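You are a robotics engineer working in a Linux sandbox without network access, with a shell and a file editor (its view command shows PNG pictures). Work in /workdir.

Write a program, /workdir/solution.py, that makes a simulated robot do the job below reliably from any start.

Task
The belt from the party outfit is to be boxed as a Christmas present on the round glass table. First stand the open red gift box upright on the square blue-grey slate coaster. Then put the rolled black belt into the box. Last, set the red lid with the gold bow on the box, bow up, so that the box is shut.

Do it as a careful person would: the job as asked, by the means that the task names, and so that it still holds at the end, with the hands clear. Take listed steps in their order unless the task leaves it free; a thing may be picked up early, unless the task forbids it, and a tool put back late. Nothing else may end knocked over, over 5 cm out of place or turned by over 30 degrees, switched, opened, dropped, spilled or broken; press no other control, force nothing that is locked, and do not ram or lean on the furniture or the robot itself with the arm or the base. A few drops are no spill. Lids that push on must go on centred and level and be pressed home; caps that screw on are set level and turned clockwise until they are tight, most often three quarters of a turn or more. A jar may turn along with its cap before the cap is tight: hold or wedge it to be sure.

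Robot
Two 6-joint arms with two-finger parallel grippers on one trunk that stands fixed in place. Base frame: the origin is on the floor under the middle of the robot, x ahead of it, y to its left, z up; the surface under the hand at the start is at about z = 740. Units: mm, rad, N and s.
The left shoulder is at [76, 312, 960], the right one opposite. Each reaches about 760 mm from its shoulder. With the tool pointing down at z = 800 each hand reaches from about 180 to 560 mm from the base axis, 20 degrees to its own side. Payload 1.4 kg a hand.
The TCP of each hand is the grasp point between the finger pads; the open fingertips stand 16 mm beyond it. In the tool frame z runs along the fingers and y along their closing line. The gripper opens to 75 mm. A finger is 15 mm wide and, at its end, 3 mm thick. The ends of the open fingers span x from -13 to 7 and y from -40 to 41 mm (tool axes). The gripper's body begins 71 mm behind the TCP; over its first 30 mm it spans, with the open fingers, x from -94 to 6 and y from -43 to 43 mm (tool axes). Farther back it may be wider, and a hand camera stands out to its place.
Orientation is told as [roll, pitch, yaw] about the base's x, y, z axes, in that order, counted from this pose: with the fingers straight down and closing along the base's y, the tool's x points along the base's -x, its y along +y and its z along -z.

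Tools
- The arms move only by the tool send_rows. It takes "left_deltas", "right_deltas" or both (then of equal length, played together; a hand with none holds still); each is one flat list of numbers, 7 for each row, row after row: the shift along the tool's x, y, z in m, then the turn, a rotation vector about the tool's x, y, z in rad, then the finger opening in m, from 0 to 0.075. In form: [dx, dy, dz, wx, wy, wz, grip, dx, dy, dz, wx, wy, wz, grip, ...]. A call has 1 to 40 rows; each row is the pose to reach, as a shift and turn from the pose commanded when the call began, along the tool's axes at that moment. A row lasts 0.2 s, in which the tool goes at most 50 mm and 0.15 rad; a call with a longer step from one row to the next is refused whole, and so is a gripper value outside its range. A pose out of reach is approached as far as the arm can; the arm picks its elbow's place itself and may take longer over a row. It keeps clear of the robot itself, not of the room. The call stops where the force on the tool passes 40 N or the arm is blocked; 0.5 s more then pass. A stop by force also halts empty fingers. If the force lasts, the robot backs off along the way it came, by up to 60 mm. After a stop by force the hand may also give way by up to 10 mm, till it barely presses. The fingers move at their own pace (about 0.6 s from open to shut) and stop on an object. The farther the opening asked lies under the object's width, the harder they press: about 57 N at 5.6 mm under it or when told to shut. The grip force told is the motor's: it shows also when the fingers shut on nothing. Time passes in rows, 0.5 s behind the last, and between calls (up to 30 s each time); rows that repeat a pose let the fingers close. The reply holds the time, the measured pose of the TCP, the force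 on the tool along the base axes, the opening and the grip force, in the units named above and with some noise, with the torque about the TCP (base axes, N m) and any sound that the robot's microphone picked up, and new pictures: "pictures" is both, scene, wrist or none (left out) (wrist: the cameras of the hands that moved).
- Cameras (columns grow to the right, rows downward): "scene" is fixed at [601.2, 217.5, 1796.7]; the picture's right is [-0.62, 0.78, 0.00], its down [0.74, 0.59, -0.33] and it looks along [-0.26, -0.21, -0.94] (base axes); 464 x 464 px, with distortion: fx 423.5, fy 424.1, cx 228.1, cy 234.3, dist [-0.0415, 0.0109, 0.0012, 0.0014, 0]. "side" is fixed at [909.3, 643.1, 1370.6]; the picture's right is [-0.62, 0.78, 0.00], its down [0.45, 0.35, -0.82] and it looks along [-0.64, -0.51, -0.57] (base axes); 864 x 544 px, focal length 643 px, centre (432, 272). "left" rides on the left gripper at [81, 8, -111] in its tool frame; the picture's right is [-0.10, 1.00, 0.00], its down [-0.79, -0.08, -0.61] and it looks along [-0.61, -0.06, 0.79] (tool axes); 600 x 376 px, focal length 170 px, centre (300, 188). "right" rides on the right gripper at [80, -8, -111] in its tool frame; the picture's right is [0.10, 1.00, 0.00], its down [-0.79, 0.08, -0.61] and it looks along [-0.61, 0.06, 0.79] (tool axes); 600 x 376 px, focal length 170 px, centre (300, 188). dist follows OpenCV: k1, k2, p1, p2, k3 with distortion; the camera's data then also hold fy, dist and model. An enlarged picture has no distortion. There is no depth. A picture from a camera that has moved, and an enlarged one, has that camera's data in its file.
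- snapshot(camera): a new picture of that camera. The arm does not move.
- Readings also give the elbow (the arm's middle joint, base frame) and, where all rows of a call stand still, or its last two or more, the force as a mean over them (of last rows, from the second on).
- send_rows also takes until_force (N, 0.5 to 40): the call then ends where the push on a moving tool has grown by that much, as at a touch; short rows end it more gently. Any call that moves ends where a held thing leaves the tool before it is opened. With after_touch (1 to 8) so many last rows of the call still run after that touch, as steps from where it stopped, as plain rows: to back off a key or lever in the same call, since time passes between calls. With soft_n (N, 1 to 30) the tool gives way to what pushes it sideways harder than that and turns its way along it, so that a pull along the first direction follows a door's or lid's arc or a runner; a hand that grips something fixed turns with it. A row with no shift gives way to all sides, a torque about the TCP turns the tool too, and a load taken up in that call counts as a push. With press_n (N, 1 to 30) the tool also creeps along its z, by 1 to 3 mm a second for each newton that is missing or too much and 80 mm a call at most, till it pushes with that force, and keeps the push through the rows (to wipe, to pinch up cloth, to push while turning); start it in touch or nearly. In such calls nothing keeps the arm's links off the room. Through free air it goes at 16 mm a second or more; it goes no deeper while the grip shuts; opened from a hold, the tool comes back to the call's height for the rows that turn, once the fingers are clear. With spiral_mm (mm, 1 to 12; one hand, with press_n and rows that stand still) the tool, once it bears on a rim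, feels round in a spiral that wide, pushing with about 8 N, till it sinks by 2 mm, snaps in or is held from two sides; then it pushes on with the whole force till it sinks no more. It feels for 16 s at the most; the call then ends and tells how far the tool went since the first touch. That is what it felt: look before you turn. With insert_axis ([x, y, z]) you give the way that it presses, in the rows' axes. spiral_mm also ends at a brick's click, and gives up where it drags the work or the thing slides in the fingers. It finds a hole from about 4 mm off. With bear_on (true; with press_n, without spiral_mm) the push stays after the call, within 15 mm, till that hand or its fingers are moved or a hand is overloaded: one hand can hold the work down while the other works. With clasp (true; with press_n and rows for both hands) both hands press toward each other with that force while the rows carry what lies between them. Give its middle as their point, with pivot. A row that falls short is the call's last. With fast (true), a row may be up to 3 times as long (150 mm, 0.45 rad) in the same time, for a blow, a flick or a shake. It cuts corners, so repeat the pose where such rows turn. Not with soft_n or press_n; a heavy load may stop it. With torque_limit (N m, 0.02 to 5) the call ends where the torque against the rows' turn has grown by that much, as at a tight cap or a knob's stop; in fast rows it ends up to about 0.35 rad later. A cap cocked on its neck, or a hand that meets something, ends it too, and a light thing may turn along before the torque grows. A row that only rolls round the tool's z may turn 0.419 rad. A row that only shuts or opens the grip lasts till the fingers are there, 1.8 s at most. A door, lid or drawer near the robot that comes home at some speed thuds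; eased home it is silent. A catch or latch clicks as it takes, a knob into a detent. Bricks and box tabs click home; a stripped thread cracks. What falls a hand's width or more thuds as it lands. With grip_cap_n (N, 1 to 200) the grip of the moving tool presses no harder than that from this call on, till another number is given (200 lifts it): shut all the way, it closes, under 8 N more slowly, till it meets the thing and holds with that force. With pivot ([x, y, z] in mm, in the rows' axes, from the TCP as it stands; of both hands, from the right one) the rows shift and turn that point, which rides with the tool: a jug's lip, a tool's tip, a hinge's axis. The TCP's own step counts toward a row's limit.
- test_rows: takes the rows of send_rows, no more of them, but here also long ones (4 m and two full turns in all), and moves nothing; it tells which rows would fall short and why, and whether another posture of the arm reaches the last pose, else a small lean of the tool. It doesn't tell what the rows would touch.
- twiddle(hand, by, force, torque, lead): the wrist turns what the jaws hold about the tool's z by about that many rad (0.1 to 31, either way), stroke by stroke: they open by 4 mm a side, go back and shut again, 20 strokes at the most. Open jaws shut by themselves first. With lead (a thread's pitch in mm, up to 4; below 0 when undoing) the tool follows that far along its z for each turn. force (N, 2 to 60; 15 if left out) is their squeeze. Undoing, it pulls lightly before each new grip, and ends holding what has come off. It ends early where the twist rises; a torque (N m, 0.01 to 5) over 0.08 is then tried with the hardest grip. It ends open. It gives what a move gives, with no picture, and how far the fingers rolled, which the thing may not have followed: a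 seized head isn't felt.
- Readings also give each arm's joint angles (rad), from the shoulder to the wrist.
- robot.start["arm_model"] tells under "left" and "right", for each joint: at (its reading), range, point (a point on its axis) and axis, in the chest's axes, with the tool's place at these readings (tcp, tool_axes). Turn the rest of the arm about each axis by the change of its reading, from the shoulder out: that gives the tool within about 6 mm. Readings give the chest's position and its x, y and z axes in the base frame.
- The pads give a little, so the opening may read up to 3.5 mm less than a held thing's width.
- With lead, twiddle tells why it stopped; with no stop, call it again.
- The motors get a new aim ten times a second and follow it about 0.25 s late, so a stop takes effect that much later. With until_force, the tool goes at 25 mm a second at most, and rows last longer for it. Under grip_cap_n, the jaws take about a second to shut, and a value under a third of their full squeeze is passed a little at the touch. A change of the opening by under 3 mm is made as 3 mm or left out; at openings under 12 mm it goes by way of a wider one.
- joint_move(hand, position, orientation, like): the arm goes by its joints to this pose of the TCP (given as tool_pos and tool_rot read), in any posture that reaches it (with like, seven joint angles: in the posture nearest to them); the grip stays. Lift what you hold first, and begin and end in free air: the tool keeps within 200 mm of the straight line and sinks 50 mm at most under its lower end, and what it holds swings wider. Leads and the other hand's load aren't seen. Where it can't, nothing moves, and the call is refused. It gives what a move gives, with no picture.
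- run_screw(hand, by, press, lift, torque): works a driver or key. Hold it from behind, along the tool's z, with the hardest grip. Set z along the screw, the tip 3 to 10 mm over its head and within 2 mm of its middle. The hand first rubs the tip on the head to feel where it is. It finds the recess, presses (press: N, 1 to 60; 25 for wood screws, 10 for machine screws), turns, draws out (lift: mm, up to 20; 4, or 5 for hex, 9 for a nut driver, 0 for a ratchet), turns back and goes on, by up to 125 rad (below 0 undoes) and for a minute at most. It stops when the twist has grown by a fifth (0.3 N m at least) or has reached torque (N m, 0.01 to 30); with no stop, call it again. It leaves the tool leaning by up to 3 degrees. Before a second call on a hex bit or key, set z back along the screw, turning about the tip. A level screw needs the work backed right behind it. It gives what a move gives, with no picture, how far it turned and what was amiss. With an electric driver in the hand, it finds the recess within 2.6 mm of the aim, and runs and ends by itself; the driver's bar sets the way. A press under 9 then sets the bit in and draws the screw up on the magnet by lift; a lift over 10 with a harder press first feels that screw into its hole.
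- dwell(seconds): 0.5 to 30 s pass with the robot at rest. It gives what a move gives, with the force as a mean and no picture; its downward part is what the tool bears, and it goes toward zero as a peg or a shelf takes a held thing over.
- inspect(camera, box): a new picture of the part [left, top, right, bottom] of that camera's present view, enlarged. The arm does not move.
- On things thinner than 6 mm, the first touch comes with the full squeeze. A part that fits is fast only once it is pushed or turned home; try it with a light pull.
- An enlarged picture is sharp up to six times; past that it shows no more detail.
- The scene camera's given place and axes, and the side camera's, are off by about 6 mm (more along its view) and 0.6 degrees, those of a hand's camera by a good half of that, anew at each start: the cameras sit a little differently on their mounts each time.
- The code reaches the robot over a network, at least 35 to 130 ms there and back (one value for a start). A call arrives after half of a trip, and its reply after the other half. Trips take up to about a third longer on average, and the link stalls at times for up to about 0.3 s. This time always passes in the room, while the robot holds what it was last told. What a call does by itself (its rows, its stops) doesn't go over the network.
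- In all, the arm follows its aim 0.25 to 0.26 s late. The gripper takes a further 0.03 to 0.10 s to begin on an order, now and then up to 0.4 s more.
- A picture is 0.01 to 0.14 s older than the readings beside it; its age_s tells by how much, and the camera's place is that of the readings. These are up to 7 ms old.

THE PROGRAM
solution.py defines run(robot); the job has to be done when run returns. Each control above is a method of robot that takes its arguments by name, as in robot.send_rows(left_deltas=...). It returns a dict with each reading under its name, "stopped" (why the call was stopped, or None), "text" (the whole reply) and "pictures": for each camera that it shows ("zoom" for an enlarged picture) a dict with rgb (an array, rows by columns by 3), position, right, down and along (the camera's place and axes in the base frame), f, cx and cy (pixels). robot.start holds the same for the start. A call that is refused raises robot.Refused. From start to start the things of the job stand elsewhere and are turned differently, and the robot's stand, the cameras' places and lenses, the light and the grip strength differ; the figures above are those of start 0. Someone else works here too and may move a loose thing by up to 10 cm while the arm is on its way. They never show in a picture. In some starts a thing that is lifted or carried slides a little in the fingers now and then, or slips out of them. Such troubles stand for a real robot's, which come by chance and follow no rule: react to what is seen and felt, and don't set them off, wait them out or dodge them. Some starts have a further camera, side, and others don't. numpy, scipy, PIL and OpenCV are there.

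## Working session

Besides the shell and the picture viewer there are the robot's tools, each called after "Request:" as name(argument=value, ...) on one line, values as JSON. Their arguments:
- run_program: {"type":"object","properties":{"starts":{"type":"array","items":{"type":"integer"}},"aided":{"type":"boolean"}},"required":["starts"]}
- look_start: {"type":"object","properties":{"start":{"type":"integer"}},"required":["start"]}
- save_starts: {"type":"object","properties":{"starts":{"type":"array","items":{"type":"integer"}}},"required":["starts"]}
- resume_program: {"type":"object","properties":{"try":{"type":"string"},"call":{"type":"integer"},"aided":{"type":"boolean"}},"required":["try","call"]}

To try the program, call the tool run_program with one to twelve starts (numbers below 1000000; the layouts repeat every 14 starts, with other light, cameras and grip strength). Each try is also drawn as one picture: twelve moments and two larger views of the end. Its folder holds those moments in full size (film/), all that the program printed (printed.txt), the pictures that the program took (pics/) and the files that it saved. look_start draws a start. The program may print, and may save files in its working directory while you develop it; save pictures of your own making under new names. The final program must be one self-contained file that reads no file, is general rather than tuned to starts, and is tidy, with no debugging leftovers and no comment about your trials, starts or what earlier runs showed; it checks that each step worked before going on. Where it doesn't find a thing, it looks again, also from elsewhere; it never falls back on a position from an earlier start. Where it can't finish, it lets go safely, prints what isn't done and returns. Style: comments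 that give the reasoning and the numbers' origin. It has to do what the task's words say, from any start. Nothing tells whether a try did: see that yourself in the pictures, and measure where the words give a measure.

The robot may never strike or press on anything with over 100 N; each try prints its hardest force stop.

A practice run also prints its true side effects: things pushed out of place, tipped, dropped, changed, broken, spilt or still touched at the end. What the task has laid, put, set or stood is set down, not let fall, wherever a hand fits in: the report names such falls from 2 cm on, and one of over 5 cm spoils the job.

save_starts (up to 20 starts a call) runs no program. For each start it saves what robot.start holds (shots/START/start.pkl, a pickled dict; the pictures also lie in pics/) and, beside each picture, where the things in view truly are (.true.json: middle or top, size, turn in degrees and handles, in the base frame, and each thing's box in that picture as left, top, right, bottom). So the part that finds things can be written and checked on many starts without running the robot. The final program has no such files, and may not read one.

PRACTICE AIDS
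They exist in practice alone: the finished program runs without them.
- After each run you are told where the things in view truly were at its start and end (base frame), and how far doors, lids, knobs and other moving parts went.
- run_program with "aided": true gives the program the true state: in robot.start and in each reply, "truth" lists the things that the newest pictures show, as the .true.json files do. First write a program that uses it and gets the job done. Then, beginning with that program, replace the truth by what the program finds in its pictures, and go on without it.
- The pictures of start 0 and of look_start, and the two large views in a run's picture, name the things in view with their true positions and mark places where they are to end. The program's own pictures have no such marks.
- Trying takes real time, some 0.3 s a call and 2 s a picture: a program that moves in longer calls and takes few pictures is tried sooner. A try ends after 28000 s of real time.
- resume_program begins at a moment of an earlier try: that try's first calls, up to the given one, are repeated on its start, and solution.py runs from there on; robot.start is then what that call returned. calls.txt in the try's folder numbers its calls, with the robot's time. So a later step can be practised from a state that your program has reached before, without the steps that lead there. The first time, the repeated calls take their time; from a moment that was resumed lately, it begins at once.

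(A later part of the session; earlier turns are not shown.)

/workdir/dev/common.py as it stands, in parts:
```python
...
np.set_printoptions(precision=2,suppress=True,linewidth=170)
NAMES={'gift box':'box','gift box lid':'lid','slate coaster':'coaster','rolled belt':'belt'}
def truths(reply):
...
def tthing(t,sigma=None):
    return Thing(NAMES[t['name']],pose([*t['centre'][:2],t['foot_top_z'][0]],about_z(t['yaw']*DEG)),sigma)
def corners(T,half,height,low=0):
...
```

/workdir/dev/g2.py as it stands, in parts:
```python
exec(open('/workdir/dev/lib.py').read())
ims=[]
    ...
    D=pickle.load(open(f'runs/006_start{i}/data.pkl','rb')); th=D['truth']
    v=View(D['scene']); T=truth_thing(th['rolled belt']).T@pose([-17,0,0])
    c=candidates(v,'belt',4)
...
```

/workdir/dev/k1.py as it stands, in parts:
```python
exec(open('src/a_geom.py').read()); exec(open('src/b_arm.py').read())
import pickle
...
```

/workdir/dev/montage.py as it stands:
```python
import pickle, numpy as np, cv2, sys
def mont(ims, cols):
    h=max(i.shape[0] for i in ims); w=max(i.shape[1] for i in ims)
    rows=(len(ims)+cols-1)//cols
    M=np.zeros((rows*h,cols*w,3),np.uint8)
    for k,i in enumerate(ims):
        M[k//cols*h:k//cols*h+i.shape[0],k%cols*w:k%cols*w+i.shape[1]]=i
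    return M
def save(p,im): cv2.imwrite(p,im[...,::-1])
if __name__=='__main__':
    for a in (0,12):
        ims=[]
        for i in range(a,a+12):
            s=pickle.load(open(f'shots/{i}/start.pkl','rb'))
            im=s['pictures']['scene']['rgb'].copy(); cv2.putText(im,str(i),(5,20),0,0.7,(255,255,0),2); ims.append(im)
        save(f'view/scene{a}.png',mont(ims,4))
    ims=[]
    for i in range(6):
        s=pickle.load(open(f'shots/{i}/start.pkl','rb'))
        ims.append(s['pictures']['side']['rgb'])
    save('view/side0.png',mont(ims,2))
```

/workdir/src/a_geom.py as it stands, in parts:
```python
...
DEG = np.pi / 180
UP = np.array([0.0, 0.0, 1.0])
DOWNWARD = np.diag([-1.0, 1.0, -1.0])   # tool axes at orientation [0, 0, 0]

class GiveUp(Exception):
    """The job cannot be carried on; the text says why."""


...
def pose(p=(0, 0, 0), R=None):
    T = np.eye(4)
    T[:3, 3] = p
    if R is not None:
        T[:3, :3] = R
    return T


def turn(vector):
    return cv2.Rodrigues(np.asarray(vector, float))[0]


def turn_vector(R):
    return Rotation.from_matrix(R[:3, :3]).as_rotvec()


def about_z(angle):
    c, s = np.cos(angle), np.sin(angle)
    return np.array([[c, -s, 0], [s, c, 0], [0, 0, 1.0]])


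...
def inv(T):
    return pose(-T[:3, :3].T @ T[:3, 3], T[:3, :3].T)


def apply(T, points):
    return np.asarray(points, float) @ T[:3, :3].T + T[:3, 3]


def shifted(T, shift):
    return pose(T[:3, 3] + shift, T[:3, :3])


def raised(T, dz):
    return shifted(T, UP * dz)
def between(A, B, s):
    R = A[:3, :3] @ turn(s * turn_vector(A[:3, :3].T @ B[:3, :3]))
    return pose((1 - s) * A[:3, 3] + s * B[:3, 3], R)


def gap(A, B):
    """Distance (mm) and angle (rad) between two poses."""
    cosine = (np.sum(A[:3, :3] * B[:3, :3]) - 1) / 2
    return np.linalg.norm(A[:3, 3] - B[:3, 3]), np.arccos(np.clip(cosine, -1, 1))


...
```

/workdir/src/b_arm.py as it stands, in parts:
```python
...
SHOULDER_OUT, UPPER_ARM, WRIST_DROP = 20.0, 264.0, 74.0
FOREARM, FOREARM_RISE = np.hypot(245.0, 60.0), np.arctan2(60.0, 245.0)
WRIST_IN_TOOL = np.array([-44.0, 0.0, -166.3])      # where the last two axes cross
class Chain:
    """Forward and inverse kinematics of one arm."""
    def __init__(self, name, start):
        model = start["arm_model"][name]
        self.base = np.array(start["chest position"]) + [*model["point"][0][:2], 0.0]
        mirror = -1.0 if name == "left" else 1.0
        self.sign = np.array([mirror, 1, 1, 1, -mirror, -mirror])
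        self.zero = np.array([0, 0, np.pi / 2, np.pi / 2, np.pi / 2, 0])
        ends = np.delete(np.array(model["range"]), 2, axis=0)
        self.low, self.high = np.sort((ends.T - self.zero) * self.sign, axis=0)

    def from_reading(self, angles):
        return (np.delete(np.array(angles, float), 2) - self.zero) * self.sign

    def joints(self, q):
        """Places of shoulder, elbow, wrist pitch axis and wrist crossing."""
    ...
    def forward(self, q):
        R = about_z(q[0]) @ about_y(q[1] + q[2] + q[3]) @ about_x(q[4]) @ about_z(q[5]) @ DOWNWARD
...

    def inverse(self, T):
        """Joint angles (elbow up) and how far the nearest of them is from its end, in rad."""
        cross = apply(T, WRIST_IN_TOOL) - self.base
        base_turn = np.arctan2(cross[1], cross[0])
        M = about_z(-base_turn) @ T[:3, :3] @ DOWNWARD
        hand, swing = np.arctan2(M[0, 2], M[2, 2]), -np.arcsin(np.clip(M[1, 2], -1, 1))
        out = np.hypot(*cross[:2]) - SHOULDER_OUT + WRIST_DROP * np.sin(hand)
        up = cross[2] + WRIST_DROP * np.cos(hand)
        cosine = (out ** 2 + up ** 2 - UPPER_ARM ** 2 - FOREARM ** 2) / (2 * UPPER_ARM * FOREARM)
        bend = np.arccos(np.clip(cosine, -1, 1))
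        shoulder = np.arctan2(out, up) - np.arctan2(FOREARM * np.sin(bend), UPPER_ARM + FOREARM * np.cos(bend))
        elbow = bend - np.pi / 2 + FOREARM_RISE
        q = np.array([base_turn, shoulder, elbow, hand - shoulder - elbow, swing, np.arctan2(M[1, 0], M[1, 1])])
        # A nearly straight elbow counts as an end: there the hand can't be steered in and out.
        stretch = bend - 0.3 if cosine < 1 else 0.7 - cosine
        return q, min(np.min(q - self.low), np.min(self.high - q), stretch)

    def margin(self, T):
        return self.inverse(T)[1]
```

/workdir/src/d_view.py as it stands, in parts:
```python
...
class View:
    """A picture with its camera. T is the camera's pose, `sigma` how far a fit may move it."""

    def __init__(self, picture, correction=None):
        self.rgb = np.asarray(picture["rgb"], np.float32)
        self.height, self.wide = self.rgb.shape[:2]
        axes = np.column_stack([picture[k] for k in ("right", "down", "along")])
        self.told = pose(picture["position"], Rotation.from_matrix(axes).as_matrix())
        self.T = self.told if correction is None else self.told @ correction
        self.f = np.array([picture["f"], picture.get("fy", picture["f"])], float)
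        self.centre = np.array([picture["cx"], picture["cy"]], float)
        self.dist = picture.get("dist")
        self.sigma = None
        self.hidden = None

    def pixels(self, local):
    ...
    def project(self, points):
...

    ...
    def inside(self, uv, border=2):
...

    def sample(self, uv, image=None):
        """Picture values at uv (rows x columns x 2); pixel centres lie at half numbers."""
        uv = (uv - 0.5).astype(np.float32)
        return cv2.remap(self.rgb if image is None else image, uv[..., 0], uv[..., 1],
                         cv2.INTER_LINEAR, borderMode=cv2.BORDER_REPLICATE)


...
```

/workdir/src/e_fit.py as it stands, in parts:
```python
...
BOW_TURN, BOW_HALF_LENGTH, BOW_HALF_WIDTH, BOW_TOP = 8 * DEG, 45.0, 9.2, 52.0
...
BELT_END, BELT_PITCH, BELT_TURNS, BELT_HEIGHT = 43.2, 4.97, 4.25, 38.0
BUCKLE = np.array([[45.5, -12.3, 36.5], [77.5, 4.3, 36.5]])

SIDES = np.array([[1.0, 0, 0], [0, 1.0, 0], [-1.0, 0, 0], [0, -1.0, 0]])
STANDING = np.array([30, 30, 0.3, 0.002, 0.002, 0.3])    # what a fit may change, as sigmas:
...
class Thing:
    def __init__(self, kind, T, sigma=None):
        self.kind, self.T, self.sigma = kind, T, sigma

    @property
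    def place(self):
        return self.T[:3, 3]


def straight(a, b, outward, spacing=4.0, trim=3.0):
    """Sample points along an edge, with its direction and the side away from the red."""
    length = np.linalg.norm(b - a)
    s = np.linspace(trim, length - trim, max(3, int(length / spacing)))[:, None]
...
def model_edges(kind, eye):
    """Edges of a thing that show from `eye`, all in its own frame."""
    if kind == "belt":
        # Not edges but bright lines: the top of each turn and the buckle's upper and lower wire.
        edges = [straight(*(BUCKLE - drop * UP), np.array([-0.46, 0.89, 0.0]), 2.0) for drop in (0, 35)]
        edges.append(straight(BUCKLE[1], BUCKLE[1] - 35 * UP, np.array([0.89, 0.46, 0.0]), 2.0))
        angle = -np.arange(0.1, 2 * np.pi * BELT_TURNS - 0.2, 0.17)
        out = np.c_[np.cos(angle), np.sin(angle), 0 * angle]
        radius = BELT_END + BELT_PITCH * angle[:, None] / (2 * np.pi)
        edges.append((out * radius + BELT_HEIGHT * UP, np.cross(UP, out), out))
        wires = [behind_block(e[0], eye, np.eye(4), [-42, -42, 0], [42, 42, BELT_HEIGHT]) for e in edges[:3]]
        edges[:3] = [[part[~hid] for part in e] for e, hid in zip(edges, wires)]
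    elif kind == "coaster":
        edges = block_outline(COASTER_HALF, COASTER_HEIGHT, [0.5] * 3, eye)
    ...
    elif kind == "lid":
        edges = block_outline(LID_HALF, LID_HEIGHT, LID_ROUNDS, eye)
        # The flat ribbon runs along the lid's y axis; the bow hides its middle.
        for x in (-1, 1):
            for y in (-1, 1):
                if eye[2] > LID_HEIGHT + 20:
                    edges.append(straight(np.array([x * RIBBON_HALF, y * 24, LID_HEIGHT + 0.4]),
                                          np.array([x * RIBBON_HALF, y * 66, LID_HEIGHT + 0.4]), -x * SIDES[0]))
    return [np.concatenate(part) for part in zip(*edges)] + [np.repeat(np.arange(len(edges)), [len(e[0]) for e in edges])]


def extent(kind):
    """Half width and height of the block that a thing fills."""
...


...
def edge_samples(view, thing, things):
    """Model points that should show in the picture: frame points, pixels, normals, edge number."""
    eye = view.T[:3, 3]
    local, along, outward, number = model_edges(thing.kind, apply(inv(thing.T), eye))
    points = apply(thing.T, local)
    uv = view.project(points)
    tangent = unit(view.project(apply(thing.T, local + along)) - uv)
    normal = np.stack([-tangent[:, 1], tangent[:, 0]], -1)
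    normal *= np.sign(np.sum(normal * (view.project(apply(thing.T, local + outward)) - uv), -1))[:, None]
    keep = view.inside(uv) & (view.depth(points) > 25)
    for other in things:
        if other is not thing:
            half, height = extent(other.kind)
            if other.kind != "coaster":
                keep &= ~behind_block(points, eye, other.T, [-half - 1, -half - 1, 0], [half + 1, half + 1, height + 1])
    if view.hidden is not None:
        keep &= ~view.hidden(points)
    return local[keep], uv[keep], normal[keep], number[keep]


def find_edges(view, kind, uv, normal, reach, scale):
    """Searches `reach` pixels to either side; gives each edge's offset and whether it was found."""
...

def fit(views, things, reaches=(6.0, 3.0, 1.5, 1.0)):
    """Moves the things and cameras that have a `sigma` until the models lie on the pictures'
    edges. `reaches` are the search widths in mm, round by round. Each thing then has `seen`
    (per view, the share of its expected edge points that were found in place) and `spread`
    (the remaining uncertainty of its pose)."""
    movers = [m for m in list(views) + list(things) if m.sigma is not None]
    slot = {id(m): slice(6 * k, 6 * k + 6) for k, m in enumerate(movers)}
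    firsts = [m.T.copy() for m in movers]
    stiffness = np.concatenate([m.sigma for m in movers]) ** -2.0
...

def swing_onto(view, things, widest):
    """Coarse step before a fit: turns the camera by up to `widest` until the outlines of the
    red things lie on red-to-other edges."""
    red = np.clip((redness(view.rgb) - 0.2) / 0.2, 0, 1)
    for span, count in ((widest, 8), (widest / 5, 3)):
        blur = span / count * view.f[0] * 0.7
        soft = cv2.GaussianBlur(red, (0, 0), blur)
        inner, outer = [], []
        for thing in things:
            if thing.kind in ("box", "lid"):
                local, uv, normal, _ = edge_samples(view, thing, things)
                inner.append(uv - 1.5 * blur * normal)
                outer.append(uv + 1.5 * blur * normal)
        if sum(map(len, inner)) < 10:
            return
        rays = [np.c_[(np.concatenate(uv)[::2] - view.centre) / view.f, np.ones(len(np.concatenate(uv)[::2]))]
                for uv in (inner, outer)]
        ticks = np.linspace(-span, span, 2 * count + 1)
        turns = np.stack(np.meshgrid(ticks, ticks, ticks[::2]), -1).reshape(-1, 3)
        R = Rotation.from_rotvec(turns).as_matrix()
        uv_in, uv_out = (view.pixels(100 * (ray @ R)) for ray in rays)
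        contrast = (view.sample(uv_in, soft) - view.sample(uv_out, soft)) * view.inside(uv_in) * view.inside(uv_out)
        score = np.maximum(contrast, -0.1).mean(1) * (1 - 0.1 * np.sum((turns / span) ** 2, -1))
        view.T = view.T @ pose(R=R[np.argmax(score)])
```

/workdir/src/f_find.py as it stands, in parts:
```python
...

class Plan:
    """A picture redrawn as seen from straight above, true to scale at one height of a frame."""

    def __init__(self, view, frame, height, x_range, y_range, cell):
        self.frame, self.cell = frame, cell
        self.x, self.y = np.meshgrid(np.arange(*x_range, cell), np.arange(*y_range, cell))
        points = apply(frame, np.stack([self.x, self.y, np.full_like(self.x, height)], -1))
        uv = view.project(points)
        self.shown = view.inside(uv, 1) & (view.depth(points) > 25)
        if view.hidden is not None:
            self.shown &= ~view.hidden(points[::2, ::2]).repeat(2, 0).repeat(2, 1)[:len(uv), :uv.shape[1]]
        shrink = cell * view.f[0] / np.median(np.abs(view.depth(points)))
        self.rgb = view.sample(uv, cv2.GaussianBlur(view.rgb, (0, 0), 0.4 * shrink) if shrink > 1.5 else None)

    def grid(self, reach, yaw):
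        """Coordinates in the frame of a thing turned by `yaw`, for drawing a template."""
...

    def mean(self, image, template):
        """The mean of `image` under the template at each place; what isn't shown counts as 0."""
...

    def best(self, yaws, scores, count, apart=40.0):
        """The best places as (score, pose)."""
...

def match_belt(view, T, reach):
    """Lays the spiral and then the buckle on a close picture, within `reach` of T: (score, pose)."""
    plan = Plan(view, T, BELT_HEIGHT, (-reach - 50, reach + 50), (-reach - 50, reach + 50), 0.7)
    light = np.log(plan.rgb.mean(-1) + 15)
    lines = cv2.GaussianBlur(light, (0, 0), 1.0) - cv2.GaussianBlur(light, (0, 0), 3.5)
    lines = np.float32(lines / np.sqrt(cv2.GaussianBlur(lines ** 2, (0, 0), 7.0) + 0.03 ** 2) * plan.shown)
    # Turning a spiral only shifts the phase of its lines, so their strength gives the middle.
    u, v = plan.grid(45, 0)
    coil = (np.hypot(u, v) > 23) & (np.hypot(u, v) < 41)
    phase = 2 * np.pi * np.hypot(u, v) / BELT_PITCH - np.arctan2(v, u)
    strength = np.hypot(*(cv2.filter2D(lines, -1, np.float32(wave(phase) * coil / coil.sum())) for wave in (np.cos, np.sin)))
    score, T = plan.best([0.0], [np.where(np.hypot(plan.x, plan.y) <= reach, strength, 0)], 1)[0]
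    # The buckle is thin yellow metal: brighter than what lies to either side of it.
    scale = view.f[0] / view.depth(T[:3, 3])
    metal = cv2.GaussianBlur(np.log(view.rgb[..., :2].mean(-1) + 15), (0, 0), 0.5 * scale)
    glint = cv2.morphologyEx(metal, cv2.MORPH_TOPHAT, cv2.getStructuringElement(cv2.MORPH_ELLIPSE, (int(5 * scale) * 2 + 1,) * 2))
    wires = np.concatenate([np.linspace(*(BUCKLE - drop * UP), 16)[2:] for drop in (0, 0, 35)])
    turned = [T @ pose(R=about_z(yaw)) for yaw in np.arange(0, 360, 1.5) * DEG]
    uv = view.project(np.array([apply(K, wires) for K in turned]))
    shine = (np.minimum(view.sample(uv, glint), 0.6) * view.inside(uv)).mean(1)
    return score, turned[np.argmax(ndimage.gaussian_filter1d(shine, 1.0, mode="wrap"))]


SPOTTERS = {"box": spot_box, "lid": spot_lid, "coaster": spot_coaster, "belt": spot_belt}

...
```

```bash
cd /workdir && cp -r src src_old && python3 - <<'EOF'
s=open('src/a_geom.py').read()
s=s.replace('''class GiveUp(Exception):
    """The job cannot be carried on; the text says why."""
''','''class Setback(Exception):
    """A step did not work out; the text says what was seen or felt."""
''')
s=s.replace('''def shifted(T, shift):
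    return pose(T[:3, 3] + shift, T[:3, :3])
''','''def shifted(T, shift):
    T = T.copy()
    T[..., :3, 3] += shift
    return T
''')
s+='''
'''
open('src/a_geom.py','w').write(s.rstrip('\n')+'\n')

s=open('src/b_arm.py').read()
a=s.index('    def inverse'); 
s=s[:a]+'''    def inverse(self, T):
        """Joint angles (elbow up) for one pose or many, and their margin: how far the nearest
        joint is from its end, in rad."""
        x, y, z = np.moveaxis(T[..., :3, :3] @ WRIST_IN_TOOL + T[..., :3, 3] - self.base, -1, 0)
        base_turn, radius = np.arctan2(y, x), np.hypot(x, y)
        M = T[..., :3, :3] @ DOWNWARD
        c, s = np.cos(base_turn)[..., None], np.sin(base_turn)[..., None]
        ahead, left = c * M[..., 0, :] + s * M[..., 1, :], c * M[..., 1, :] - s * M[..., 0, :]
        hand, swing = np.arctan2(ahead[..., 2], M[..., 2, 2]), -np.arcsin(np.clip(left[..., 2], -1, 1))
        out, up = radius - SHOULDER_OUT + WRIST_DROP * np.sin(hand), z + WRIST_DROP * np.cos(hand)
        cosine = (out ** 2 + up ** 2 - UPPER_ARM ** 2 - FOREARM ** 2) / (2 * UPPER_ARM * FOREARM)
        bend = np.arccos(np.clip(cosine, -1, 1))
        shoulder = np.arctan2(out, up) - np.arctan2(FOREARM * np.sin(bend), UPPER_ARM + FOREARM * np.cos(bend))
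        elbow = bend - np.pi / 2 + FOREARM_RISE
        roll = np.arctan2(left[..., 0], left[..., 1])
        q = np.stack([base_turn, shoulder, elbow, hand - shoulder - elbow, swing, roll], -1)
        # Two more things count as ends: a nearly straight elbow, where the hand can't be
        # steered in and out, and a wrist that comes within 150 mm of the arm's own foot.
        stretch = np.where(cosine < 1, bend - 0.3, 0.7 - cosine)
        return q, np.min([(q - self.low).min(-1), (self.high - q).min(-1), stretch, (radius - 150) / 150], axis=0)
'''
s=s.replace('''    def from_reading(self, angles):
        return (np.delete(np.array(angles, float), 2) - self.zero) * self.sign

''','')
s=s.replace('''        self.sign = np.array([mirror, 1, 1, 1, -mirror, -mirror])
        self.zero = np.array([0, 0, np.pi / 2, np.pi / 2, np.pi / 2, 0])
        ends = np.delete(np.array(model["range"]), 2, axis=0)
        self.low, self.high = np.sort((ends.T - self.zero) * self.sign, axis=0)
''','''        sign = np.array([mirror, 1, 1, 1, -mirror, -mirror])
        zero = np.array([0, 0, np.pi / 2, np.pi / 2, np.pi / 2, 0])
        ends = np.delete(np.array(model["range"]), 2, axis=0)       # the third joint is fixed
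        self.low, self.high = np.sort((ends.T - zero) * sign, axis=0)
''')
open('src/b_arm.py','w').write(s)

s=open('src/d_view.py').read()
s=s.replace('''    """A picture with its camera. T is the camera's pose, `sigma` how far a fit may move it."""

    def __init__(self, picture, correction=None):''','''    """A picture with its camera, whose pose is T."""

    def __init__(self, picture):''')
s=s.replace('''        self.told = pose(picture["position"], Rotation.from_matrix(axes).as_matrix())
        self.T = self.told if correction is None else self.told @ correction
''','''        self.T = pose(picture["position"], Rotation.from_matrix(axes).as_matrix())
''')
s=s.replace('''        self.sigma = None
        self.hidden = None
''','''        self.blind = np.zeros((self.height, self.wide), np.uint8)
''')
s=s.replace('''    def sample(self, uv, image=None):''','''    def blot(self, points, radius):
        """Marks as blind what lies behind the hull of some balls: a part of the robot."""
        depth = self.depth(points)
        if depth.min() > 20:
            ring = np.exp(2j * np.pi * np.arange(8) / 8).view(float).reshape(8, 1, 2)
            uv = self.project(points) + ring * (radius * self.f[0] / depth)[:, None]
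            cv2.fillConvexPoly(self.blind, cv2.convexHull(np.int32(np.clip(uv, -1e4, 1e4).reshape(-1, 2))), 1)

    def shows(self, points):
        uv = self.project(points)
        column, row = np.int32(np.clip(np.moveaxis(uv, -1, 0).T, 0, [self.wide - 1, self.height - 1]).T)
        return self.inside(uv) & (self.depth(points) > 25) & (self.blind[row, column] == 0)

    def sample(self, uv, image=None):''')
s=s.replace('''        uv = self.project(points)
        column, row = np.int32(np.clip(np.moveaxis(uv, -1, 0).T, 0, [self.wide - 1, self.height - 1]).T)
        return self.inside(uv) & (self.depth(points) > 25) & (self.blind[row, column] == 0)
''','''        uv = self.project(points)
        pixel = np.int32(np.clip(uv, 0, [self.wide - 1, self.height - 1]))
        return self.inside(uv) & (self.depth(points) > 25) & (self.blind[pixel[..., 1], pixel[..., 0]] == 0)
''')
open('src/d_view.py','w').write(s)

s=open('src/e_fit.py').read()
s=s.replace('''    def __init__(self, kind, T, sigma=None):
        self.kind, self.T, self.sigma = kind, T, sigma
''','''    def __init__(self, kind, T):
        self.kind, self.T = kind, T
''')
s=s.replace('''    keep = view.inside(uv) & (view.depth(points) > 25)
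''','''    keep = view.shows(points)
''')
s=s.replace('''    if view.hidden is not None:
        keep &= ~view.hidden(points)
''','')
a=s.index('def fit('); b=s.index('def swing_onto')
s=s[:a]+'''def fit(views, things, loose, reaches):
    """Moves things and cameras until the models lie on the pictures' edges.

    `loose` lists what may move, as (members, sigma): each group moves as one, about its first
    member, and sigma is what is to be expected (shifts in mm, then turns in rad). `reaches`
    are the search widths in mm, round by round. Each thing then has, per view, `due` (edge
    points that should show) and `found` (those that were found in place)."""
    slot = {id(m): k for k, (members, _) in enumerate(loose) for m in members}
    leaders = [members[0] for members, _ in loose]
    firsts = [m.T.copy() for m in leaders]
    stiffness = np.concatenate([sigma for _, sigma in loose]) ** -2.0
    for reach_mm in reaches:
        marks = []
        for view in views:
            for thing in things:
                local, uv, normal = edge_samples(view, thing, things)
                if len(local) < 5:
                    continue
                scale = view.f[0] / np.median(view.depth(apply(thing.T, local)))
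                # The belt's turns are 5 mm apart, so a wider search would jump to the next one.
                reach = np.ceil(max(2.0, scale * (min(reach_mm, 2.0) if thing.kind == "belt" else reach_mm)))
                offset, found = find_edges(view, thing.kind, uv, normal, reach, scale)
                marks.append((view, thing, local, uv + offset[:, None] * normal, normal, found, reach, scale))
        for tighten in (1.0, 0.6, 0.4, 0.3, 0.3):
            H = np.diag(stiffness)
            drift = [[*(m.T[:3, 3] - T[:3, 3]), *turn_vector(m.T @ inv(T))] for m, T in zip(leaders, firsts)]
            g = -stiffness * np.concatenate(drift)
            for thing in things:
                thing.due, thing.found = dict.fromkeys(views, 0), dict.fromkeys(views, 0)
            for view, thing, local, mark, normal, found, reach, scale in marks:
                points = apply(thing.T, local)
                uv = view.project(points)
                miss = np.sum((mark - uv) * normal, -1)
                noise = np.hypot(0.4, 0.25 * scale)     # px: the edge finder's and the model's
                # Errors along one edge go together, so each point counts as 3 times that noise.
                weight = found / (1 + (miss / max(noise, 0.5 * tighten * reach)) ** 2) ** 2 / (3 * noise) ** 2
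                pull = np.stack([np.sum((view.project(points + 0.1 * e) - uv) * normal, -1) for e in np.eye(3)], -1) * 10
                J = np.zeros((len(points), len(loose), 6))
                for member, sign in ((thing, 1), (view, -1)):
                    if id(member) in slot:
                        k = slot[id(member)]
                        J[:, k] += sign * np.hstack([pull, np.cross(points - leaders[k].T[:3, 3], pull)])
                J = J.reshape(len(points), -1)
                H += J.T @ (weight[:, None] * J)
                g += J.T @ (weight * miss)
                thing.due[view], thing.found[view] = len(points), np.sum(found & (np.abs(miss) < 2 * noise))
            for (members, _), step in zip(loose, np.linalg.solve(H, g).reshape(-1, 6)):
                pivot = members[0].T[:3, 3]
                motion = pose(pivot + step[:3], turn(step[3:])) @ pose(-pivot)
                for m in members:
                    m.T = motion @ m.T
    return np.sqrt(np.diag(np.linalg.inv(H))).reshape(-1, 6)


'''+s[b:]
s=s.replace('''    return [np.concatenate(part) for part in zip(*edges)] + [np.repeat(np.arange(len(edges)), [len(e[0]) for e in edges])]''','''    return [np.concatenate(part) for part in zip(*edges)]''')
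s=s.replace('local, along, outward, number = model_edges','local, along, outward = model_edges')
s=s.replace('return local[keep], uv[keep], normal[keep], number[keep]','return local[keep], uv[keep], normal[keep]')
s=s.replace(': frame points, pixels, normals, edge number."""',': in the thing\'s frame, as pixels,\n    and the edges\' normals in the picture."""')
s=s.replace('local, uv, normal, _ = edge_samples','local, uv, normal = edge_samples')
s=s.replace('''    @property
    def place(self):
        return self.T[:3, 3]
''','''    @property
    def place(self):
        return self.T[:3, 3]

    def seen(self, view):
        """The share of its edge points that the last fit found; a handful proves nothing."""
        return self.found[view] / max(self.due[view], 25)
''')
open('src/e_fit.py','w').write(s)

s=open('src/f_find.py').read()
s=s.replace('class Plan:','class TopView:').replace('plan = Plan(','plan = TopView(')
s=s.replace('''        self.shown = view.inside(uv, 1) & (view.depth(points) > 25)
        if view.hidden is not None:
            self.shown &= ~view.hidden(points[::2, ::2]).repeat(2, 0).repeat(2, 1)[:len(uv), :uv.shape[1]]
''','''        self.shown = view.shows(points)
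''')
s=s.replace('plan','top')
a=s.index('def match_belt'); b=s.index('SPOTTERS =')
s=s[:a]+'''def centre_belt(view, T, reach):
    """Shifts T by up to `reach` onto the spiral in a close picture: (score, pose)."""
    top = TopView(view, T, BELT_HEIGHT, (-reach - 50, reach + 50), (-reach - 50, reach + 50), 0.7)
    light = np.log(top.rgb.mean(-1) + 15)
    lines = cv2.GaussianBlur(light, (0, 0), 1.0) - cv2.GaussianBlur(light, (0, 0), 3.5)
    lines = np.float32(lines / np.sqrt(cv2.GaussianBlur(lines ** 2, (0, 0), 7.0) + 0.03 ** 2) * top.shown)
    # Turning a spiral only shifts the phase of its lines, so their strength gives the middle.
    u, v = top.grid(45, 0)
    coil = (np.hypot(u, v) > 23) & (np.hypot(u, v) < 41)
    phase = 2 * np.pi * np.hypot(u, v) / BELT_PITCH - np.arctan2(v, u)
    strength = np.hypot(*(cv2.filter2D(lines, -1, np.float32(wave(phase) * coil / coil.sum())) for wave in (np.cos, np.sin)))
    return top.best([0.0], [np.where(np.hypot(top.x, top.y) <= reach, strength, 0)], 1)[0]


def aim_buckle(view, T):
    """Turns T onto the buckle, which is thin yellow metal: brighter than both its sides."""
    scale = view.f[0] / view.depth(T[:3, 3])
    metal = cv2.GaussianBlur(np.log(view.rgb[..., :2].mean(-1) + 15), (0, 0), 0.5 * scale)
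    disc = cv2.getStructuringElement(cv2.MORPH_ELLIPSE, (int(5 * scale) * 2 + 1,) * 2)
    glint = cv2.morphologyEx(metal, cv2.MORPH_TOPHAT, disc)
    wires = np.concatenate([np.linspace(*(BUCKLE - drop * UP), 16)[2:] for drop in (0, 0, 35)])
    turned = [T @ pose(R=about_z(yaw)) for yaw in np.arange(0, 360, 1.5) * DEG]
    points = np.array([apply(K, wires) for K in turned])
    shine = (np.minimum(view.sample(view.project(points), glint), 0.6) * view.shows(points)).mean(1)
    return turned[np.argmax(ndimage.gaussian_filter1d(shine, 1.0, mode="wrap"))]


'''+s[b:]
open('src/f_find.py','w').write(s)
EOF
cat > src/c_hand.py <<'EOF'

# How far each joint (rad) stays behind its command on account of friction; measured by
# driving the joints slowly to and fro. At the fingertips this adds up to about 8 mm.
JOINT_LAG = np.array([2.3, 11.5, 6.5, 3.5, 4.2, 3.7]) / 1000


class Hand:
    """One arm with its gripper. Three poses of the TCP are kept: `aim` as commanded, `read`
    as the motors tell, and T, the true one as the cameras last showed it to differ from that."""

    def __init__(self, robot, name):
        self.robot, self.name = robot, name
        self.side = 1.0 if name == "left" else -1.0
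        self.chain = Chain(name, robot.start)
        self.shift, self.twist = np.zeros(3), np.eye(4)
        self.note(robot.start)
        self.aim, self.opening = self.read.copy(), 75.0
        self.load, self.hold = None, None       # the held thing and its pose in the tool frame

    def note(self, reply):
        get = lambda key: np.array(reply[f"{self.name}_{key}"], float)
        self.read = pose(get("tool_pos"), Rotation.from_euler("xyz", get("tool_rot")).as_matrix() @ DOWNWARD)
        self.force, self.width = get("ft_force"), float(get("grip_width"))

    @property
    def T(self):
        return shifted(self.read @ self.twist, self.shift)

    @T.setter
    def T(self, true):
        self.shift = true[:3, 3] - self.read[:3, 3]
        self.twist = pose(R=self.read[:3, :3].T @ true[:3, :3])

    def as_read(self, T):
        return shifted(T @ self.twist.T, -self.shift)

    def margin(self, T):
        return self.chain.inverse(self.as_read(T))[1]

    def play(self, aims, **options):
        """Commands the poses, a row each."""
        for first in range(0, len(aims), 40):
            part, back = aims[first:first + 40], inv(self.aim)
            rows = [[*(back @ T)[:3, 3] / 1000, *turn_vector(back @ T), self.opening / 1000] for T in part]
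            reply = self.robot.send_rows(**{f"{self.name}_deltas": np.ravel(rows).tolist()}, **options)
            self.note(reply)
            if self.load:
                self.load.T = self.T @ self.hold
            if reply["stopped"] or "out of reach" in reply["text"]:
                # The robot has put its aim on the path, as far along as the tool got.
                path = [self.aim] + part
                steps = [between(a, b, s) for a, b in zip(path, path[1:]) for s in np.linspace(0, 1, 21)]
                self.aim = min(steps, key=lambda T: np.dot(gap(T, self.read), [1, 100]))
                raise Setback(f"the {self.name} arm was stopped ({reply['stopped'] or 'out of reach'})")
            self.aim = part[-1]

    def follow(self, aims, step):
        """Runs along the commanded poses at up to `step` mm a row, easing in and out."""
        path = [self.aim] + list(aims)
        # A turn of 1 rad counts as 350 mm, which keeps the rows' turns within their limit.
        way = np.cumsum([0] + [max(1e-6, *np.multiply(gap(a, b), [1, 350])) for a, b in zip(path, path[1:])])
        s = np.linspace(0, 1, 2 + int(1.5 * way[-1] / step))[1:]
        at = np.interp(way[-1] * (s - 0.5 * np.sin(2 * np.pi * s) / (2 * np.pi)), way, np.arange(len(path)))
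        pieces = np.minimum(at.astype(int), len(path) - 2)
        self.play([between(path[k], path[k + 1], x - k) for k, x in zip(pieces, at)])

    def go(self, *targets, step=10.0):
        """Moves through true poses in straight lines. Each joint's command leads it by its
        friction lag, so the tool keeps to the lines within about 2 mm."""
        q = self.chain.inverse(self.read)[0]
        lead = self.chain.inverse(self.aim)[0] - q
        aims, last = [], self.T
        for target in targets:
            count = 1 + int(max(np.multiply(gap(last, target), [1, 350])) / 15)
            for s in np.arange(1, count + 1) / count:
                q_next, margin = self.chain.inverse(self.as_read(between(last, target, s)))
                if margin < -0.15:
                    raise Setback(f"the {self.name} arm does not reach that far")
                # A joint that turns back first has to cross its dead band; one that hardly
                # has to move is left as it is.
                way, need = np.sign(q_next - q), np.clip(np.abs(q_next - q) / 0.001 - 0.3, 0, 1)
                lead += need * (way * np.clip(way * lead, 0.7 * JOINT_LAG, 2 * JOINT_LAG) - lead)
                q = q_next
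                aims.append(self.chain.forward(q + lead))
            last = target
        self.follow(aims, step)

    def settle(self, target, within=1.5, step=10.0):
        """Goes to a pose and corrects until the readings agree with it."""
        for _ in range(4):
            self.go(target, step=step)
            if np.dot(gap(self.T, target), [1, 70]) < within:
                break

    def grip(self, opening, **options):
        self.opening = opening
        self.play([self.aim], **options)
EOF
cat > src/g_shape.py <<'EOF'

# ---------------------------------------------------------------- shapes, for keeping clear

# A finger from the side (tool x, z), measured in the hand cameras' pictures.
FINGER = [(7, 16), (-7, 16), (-28, -10), (-49, -31), (-84, -48), (-94, -52), (-94, -70), (7, -70)]
BOX_WALL, BOX_FLOOR, BELT_HOLE = 3.3, 4.0, 21.0


def along(corners, spacing, closed=True):
    """Points on the lines that join the corners."""
    corners = np.array(corners, float)
    ends = zip(corners, np.roll(corners, -1, axis=0)) if closed else zip(corners, corners[1:])
    return np.concatenate([np.linspace(a, b, 2 + int(np.linalg.norm(b - a) / spacing))[:-1] for a, b in ends] + [corners[-1:]])


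def block_points(low, high, spacing):
    """Points on the twelve edges of a block."""
    (x0, y0, z0), (x1, y1, z1) = low, high
    ring = [(x0, y0), (x1, y0), (x1, y1), (x0, y1)]
    return np.concatenate([along([(*c, z) for c in ring], spacing) for z in (z0, z1)]
                          + [along([(*c, z0), (*c, z1)], spacing, False) for c in ring])


def gripper_parts(side, opening):
    """Two fingers, body, wrist, camera stick and camera, each as (points, radius)."""
    x, z = along(FINGER, 8).T
    thickness = np.interp(z, [-52, 16], [18, 3])
    fingers = [(np.concatenate([np.c_[x, k * (opening / 2 + t), z] for t in (0 * z, thickness)]), 0.0) for k in (-1, 1)]
    return fingers + [(block_points((-94, -43, -101), (6, 43, -70), 9), 0.0),
                      (along([(-44, 0, -115), (-44, 0, -190)], 20, False), 36.0),
                      (along([(-15, 0, -117), (84, 8 * side, -114)], 10, False), 10.0),
                      (np.array([[84, 8 * side, -114]]), 17.0)]


def hull_points(kind):
    """Points on the outside of a thing, its underside included."""
    if kind == "belt":
        angle = np.arange(0, 360, 12) * DEG
        ring = (BELT_END + 1.5 - angle[::-1] * BELT_PITCH / (2 * np.pi))[:, None] * np.c_[np.cos(angle), np.sin(angle), 0 * angle]
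        top = np.concatenate([ring, np.linspace(*(BUCKLE * [1.02, 1, 0]), 5)])
        return np.concatenate([top, top + BELT_HEIGHT * UP])
    half, height = extent(kind)
    x, y = np.meshgrid(*[np.linspace(-half, half, 7)] * 2)
    return np.concatenate([block_points((-half, -half, 0), (half, half, height), 16), np.c_[x.ravel(), y.ravel(), 0 * x.ravel()]])


def hand_balls(side, opening, kind=None, hold=None):
    """The gripper, and what it holds, as points in the tool frame and their radii."""
    parts = gripper_parts(side, opening) + ([(apply(hold, hull_points(kind)), 0.0)] if kind else [])
    return np.concatenate([p for p, _ in parts]), np.concatenate([np.full(len(p), r) for p, r in parts])


def beyond(*overs):
    """Signed distance from a shape, given how far a point lies beyond each of its bounds."""
    overs = np.array(overs)
    return np.linalg.norm(np.maximum(overs, 0), axis=0) + np.minimum(overs.max(0), 0)


def distance(thing, points):
    """Signed distance of points from a thing."""
    p = apply(inv(thing.T), points)
    x, y, z = np.abs(p[..., 0]), np.abs(p[..., 1]), p[..., 2]
    if thing.kind == "beam":
        return beyond(x - 115, y - 410, z - 925)
    half, height = extent(thing.kind)
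    if thing.kind == "belt":
        coil = beyond(np.hypot(x, y) - BELT_END - 1, BELT_HOLE - np.hypot(x, y), z - height)
        u, v = ((p - BUCKLE.mean(0))[..., :2] @ np.array([[0.89, -0.46], [0.46, 0.89]]).astype(float))[..., [0, 1]].T
        return np.minimum(coil, beyond(np.abs(u.T) - 20, np.abs(v.T) - 2, z - height))
    square = beyond(x - half, y - half)
    if thing.kind == "box":
        return np.minimum(beyond(square, -square - BOX_WALL, z - height), beyond(square, z - BOX_FLOOR))
    if thing.kind == "lid":
        u, v, _ = np.abs(np.moveaxis(p @ about_z(BOW_TURN), -1, 0))
        return np.minimum(beyond(square, z - height), beyond(u - BOW_HALF_LENGTH, v - BOW_HALF_WIDTH, z - BOW_TOP))
    return beyond(square, z - height)


def clearance(T, balls, obstacles):
    """The least distance of the balls, placed at one pose or many, from the obstacles."""
    points = balls[0] @ np.swapaxes(T[..., :3, :3], -1, -2) + T[..., None, :3, 3]
    return np.min([(distance(thing, points) - balls[1]).min(-1) for thing in obstacles], axis=0)
EOF
python3 - <<'EOF'
s=open('/workdir/src/g_shape.py').read()
s=s.replace('''        u, v = ((p - BUCKLE.mean(0))[..., :2] @ np.array([[0.89, -0.46], [0.46, 0.89]]).astype(float))[..., [0, 1]].T
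        return np.minimum(coil, beyond(np.abs(u.T) - 20, np.abs(v.T) - 2, z - height))
''','''        u, v, _ = np.abs(np.moveaxis((p - BUCKLE.mean(0)) @ about_z(BUCKLE_TURN), -1, 0))
        return np.minimum(coil, beyond(u - 20, v - 2, z - height))
''')
open('/workdir/src/g_shape.py','w').write(s)
s=open('/workdir/src/e_fit.py').read()
s=s.replace('''[77.5, 4.3, 36.5]])
''','''[77.5, 4.3, 36.5]])
BUCKLE_TURN = 27.4 * DEG
''')
s=s.replace('np.array([-0.46, 0.89, 0.0])','about_z(BUCKLE_TURN)[:, 1]').replace('np.array([0.89, 0.46, 0.0])','about_z(BUCKLE_TURN)[:, 0]')
open('/workdir/src/e_fit.py','w').write(s)
EOF
cat > dev/lib.py <<'EOF'
import glob,pickle,sys,os,time,json
for _f in sorted(glob.glob('/workdir/src/[a-y]_*.py')): exec(compile(open(_f).read(),_f,'exec'))
sys.path.insert(0,'/workdir/dev')
from montage import mont,save
np.set_printoptions(precision=2,suppress=True,linewidth=170)
NAMES={'gift box':'box','gift box lid':'lid','slate coaster':'coaster','rolled belt':'belt'}
def truth_thing(t):
    T=pose([*t['centre'][:2],t['foot_top_z'][0]],about_z(t['yaw']*DEG))
    if t['name']=='rolled belt': T=T@pose([-17,0,0]); T[2,3]=round((T[2,3]+1)/4)*4
    return Thing(NAMES[t['name']],T)
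def layout(i):
    s=pickle.load(open(f'/workdir/shots/{i}/start.pkl','rb')); th={}
    for f in glob.glob(f'/workdir/shots/{i}/pics/*.true.json'):
        th.update({NAMES[t['name']]:truth_thing(t) for t in json.load(open(f))['things'] if 'centre' in t and t['name'] in NAMES})
    return s,th
def draw(view,things,k=1):
    im=view.rgb.copy(); im[view.blind>0,2]=im[view.blind>0,2]*.7+70
    im=cv2.resize(im.astype(np.uint8),None,fx=k,fy=k,interpolation=cv2.INTER_CUBIC).copy()
    for t in things:
        l,uv,n=edge_samples(view,t,things)
        for p in uv: cv2.circle(im,(int((p[0]*k-.5)*16),int((p[1]*k-.5)*16)),12,(0,255,0) if t.kind!='lid' else (0,255,255),-1,cv2.LINE_AA,4)
    return im
EOF
python3 -c "
exec(open('/workdir/dev/lib.py').read())
s,th=layout(0); print({k:v.place for k,v in th.items()}); print([k for k in s if k!='pictures'], s['pictures'].keys()); print({k:v for k,v in s['pictures']['left'].items() if k!='rgb'})
D=pickle.load(open('runs/006_start0/data.pkl','rb')); print({k:v for k,v in D['scene'].items() if k!='rgb'}); print({k:v for k,v in D['gift box'].items() if k!='rgb'})
"
```

```text
{'box': array([577., 167., 740.]), 'coaster': array([418., 142., 740.]), 'belt': array([ 328.66, -223.21,  740.  ]), 'lid': array([ 517., -132.,  740.])}
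['stopped', 'text', 'time_s', 'left_tool_pos', 'left_tool_rot', 'left_ft_force', 'left_ft_torque', 'left_grip_width', 'left_finger_force', 'left_joint angles', 'left_elbow', 'right_tool_pos', 'right_tool_rot', 'right_ft_force', 'right_ft_torque', 'right_grip_width', 'right_finger_force', 'right_joint angles', 'right_elbow', 'chest position', 'chest axes', 'arm_model'] dict_keys(['scene', 'right', 'left', 'side'])
{'position': array([ 164.5,  485.7, 1136. ]), 'right': array([0.09, 1.  , 0.01]), 'down': array([ 0.79, -0.08,  0.61]), 'along': array([ 0.61, -0.05, -0.79]), 'f': 170.5, 'cx': 300.0, 'cy': 188.0, 'age_s': 0.03}
{'position': array([ 601.2,  217.5, 1796.7]), 'right': array([-0.62,  0.78,  0.  ]), 'down': array([ 0.74,  0.59, -0.33]), 'along': array([-0.26, -0.21, -0.94]), 'f': 423.5, 'cx': 228.1, 'cy': 234.3, 'fy': 424.1, 'dist': array([-0.04,  0.01,  0.  ,  0.  ,  0.  ]), 'model': 'radial', 'age_s': 0.047}
{'position': array([ 601.2,  217.5, 1796.7]), 'right': array([-0.62,  0.78,  0.  ]), 'down': array([ 0.74,  0.59, -0.33]), 'along': array([-0.26, -0.21, -0.94]), 'f': 1947.3, 'cx': 283.9, 'cy': -347.9, 'age_s': 0.037}
```

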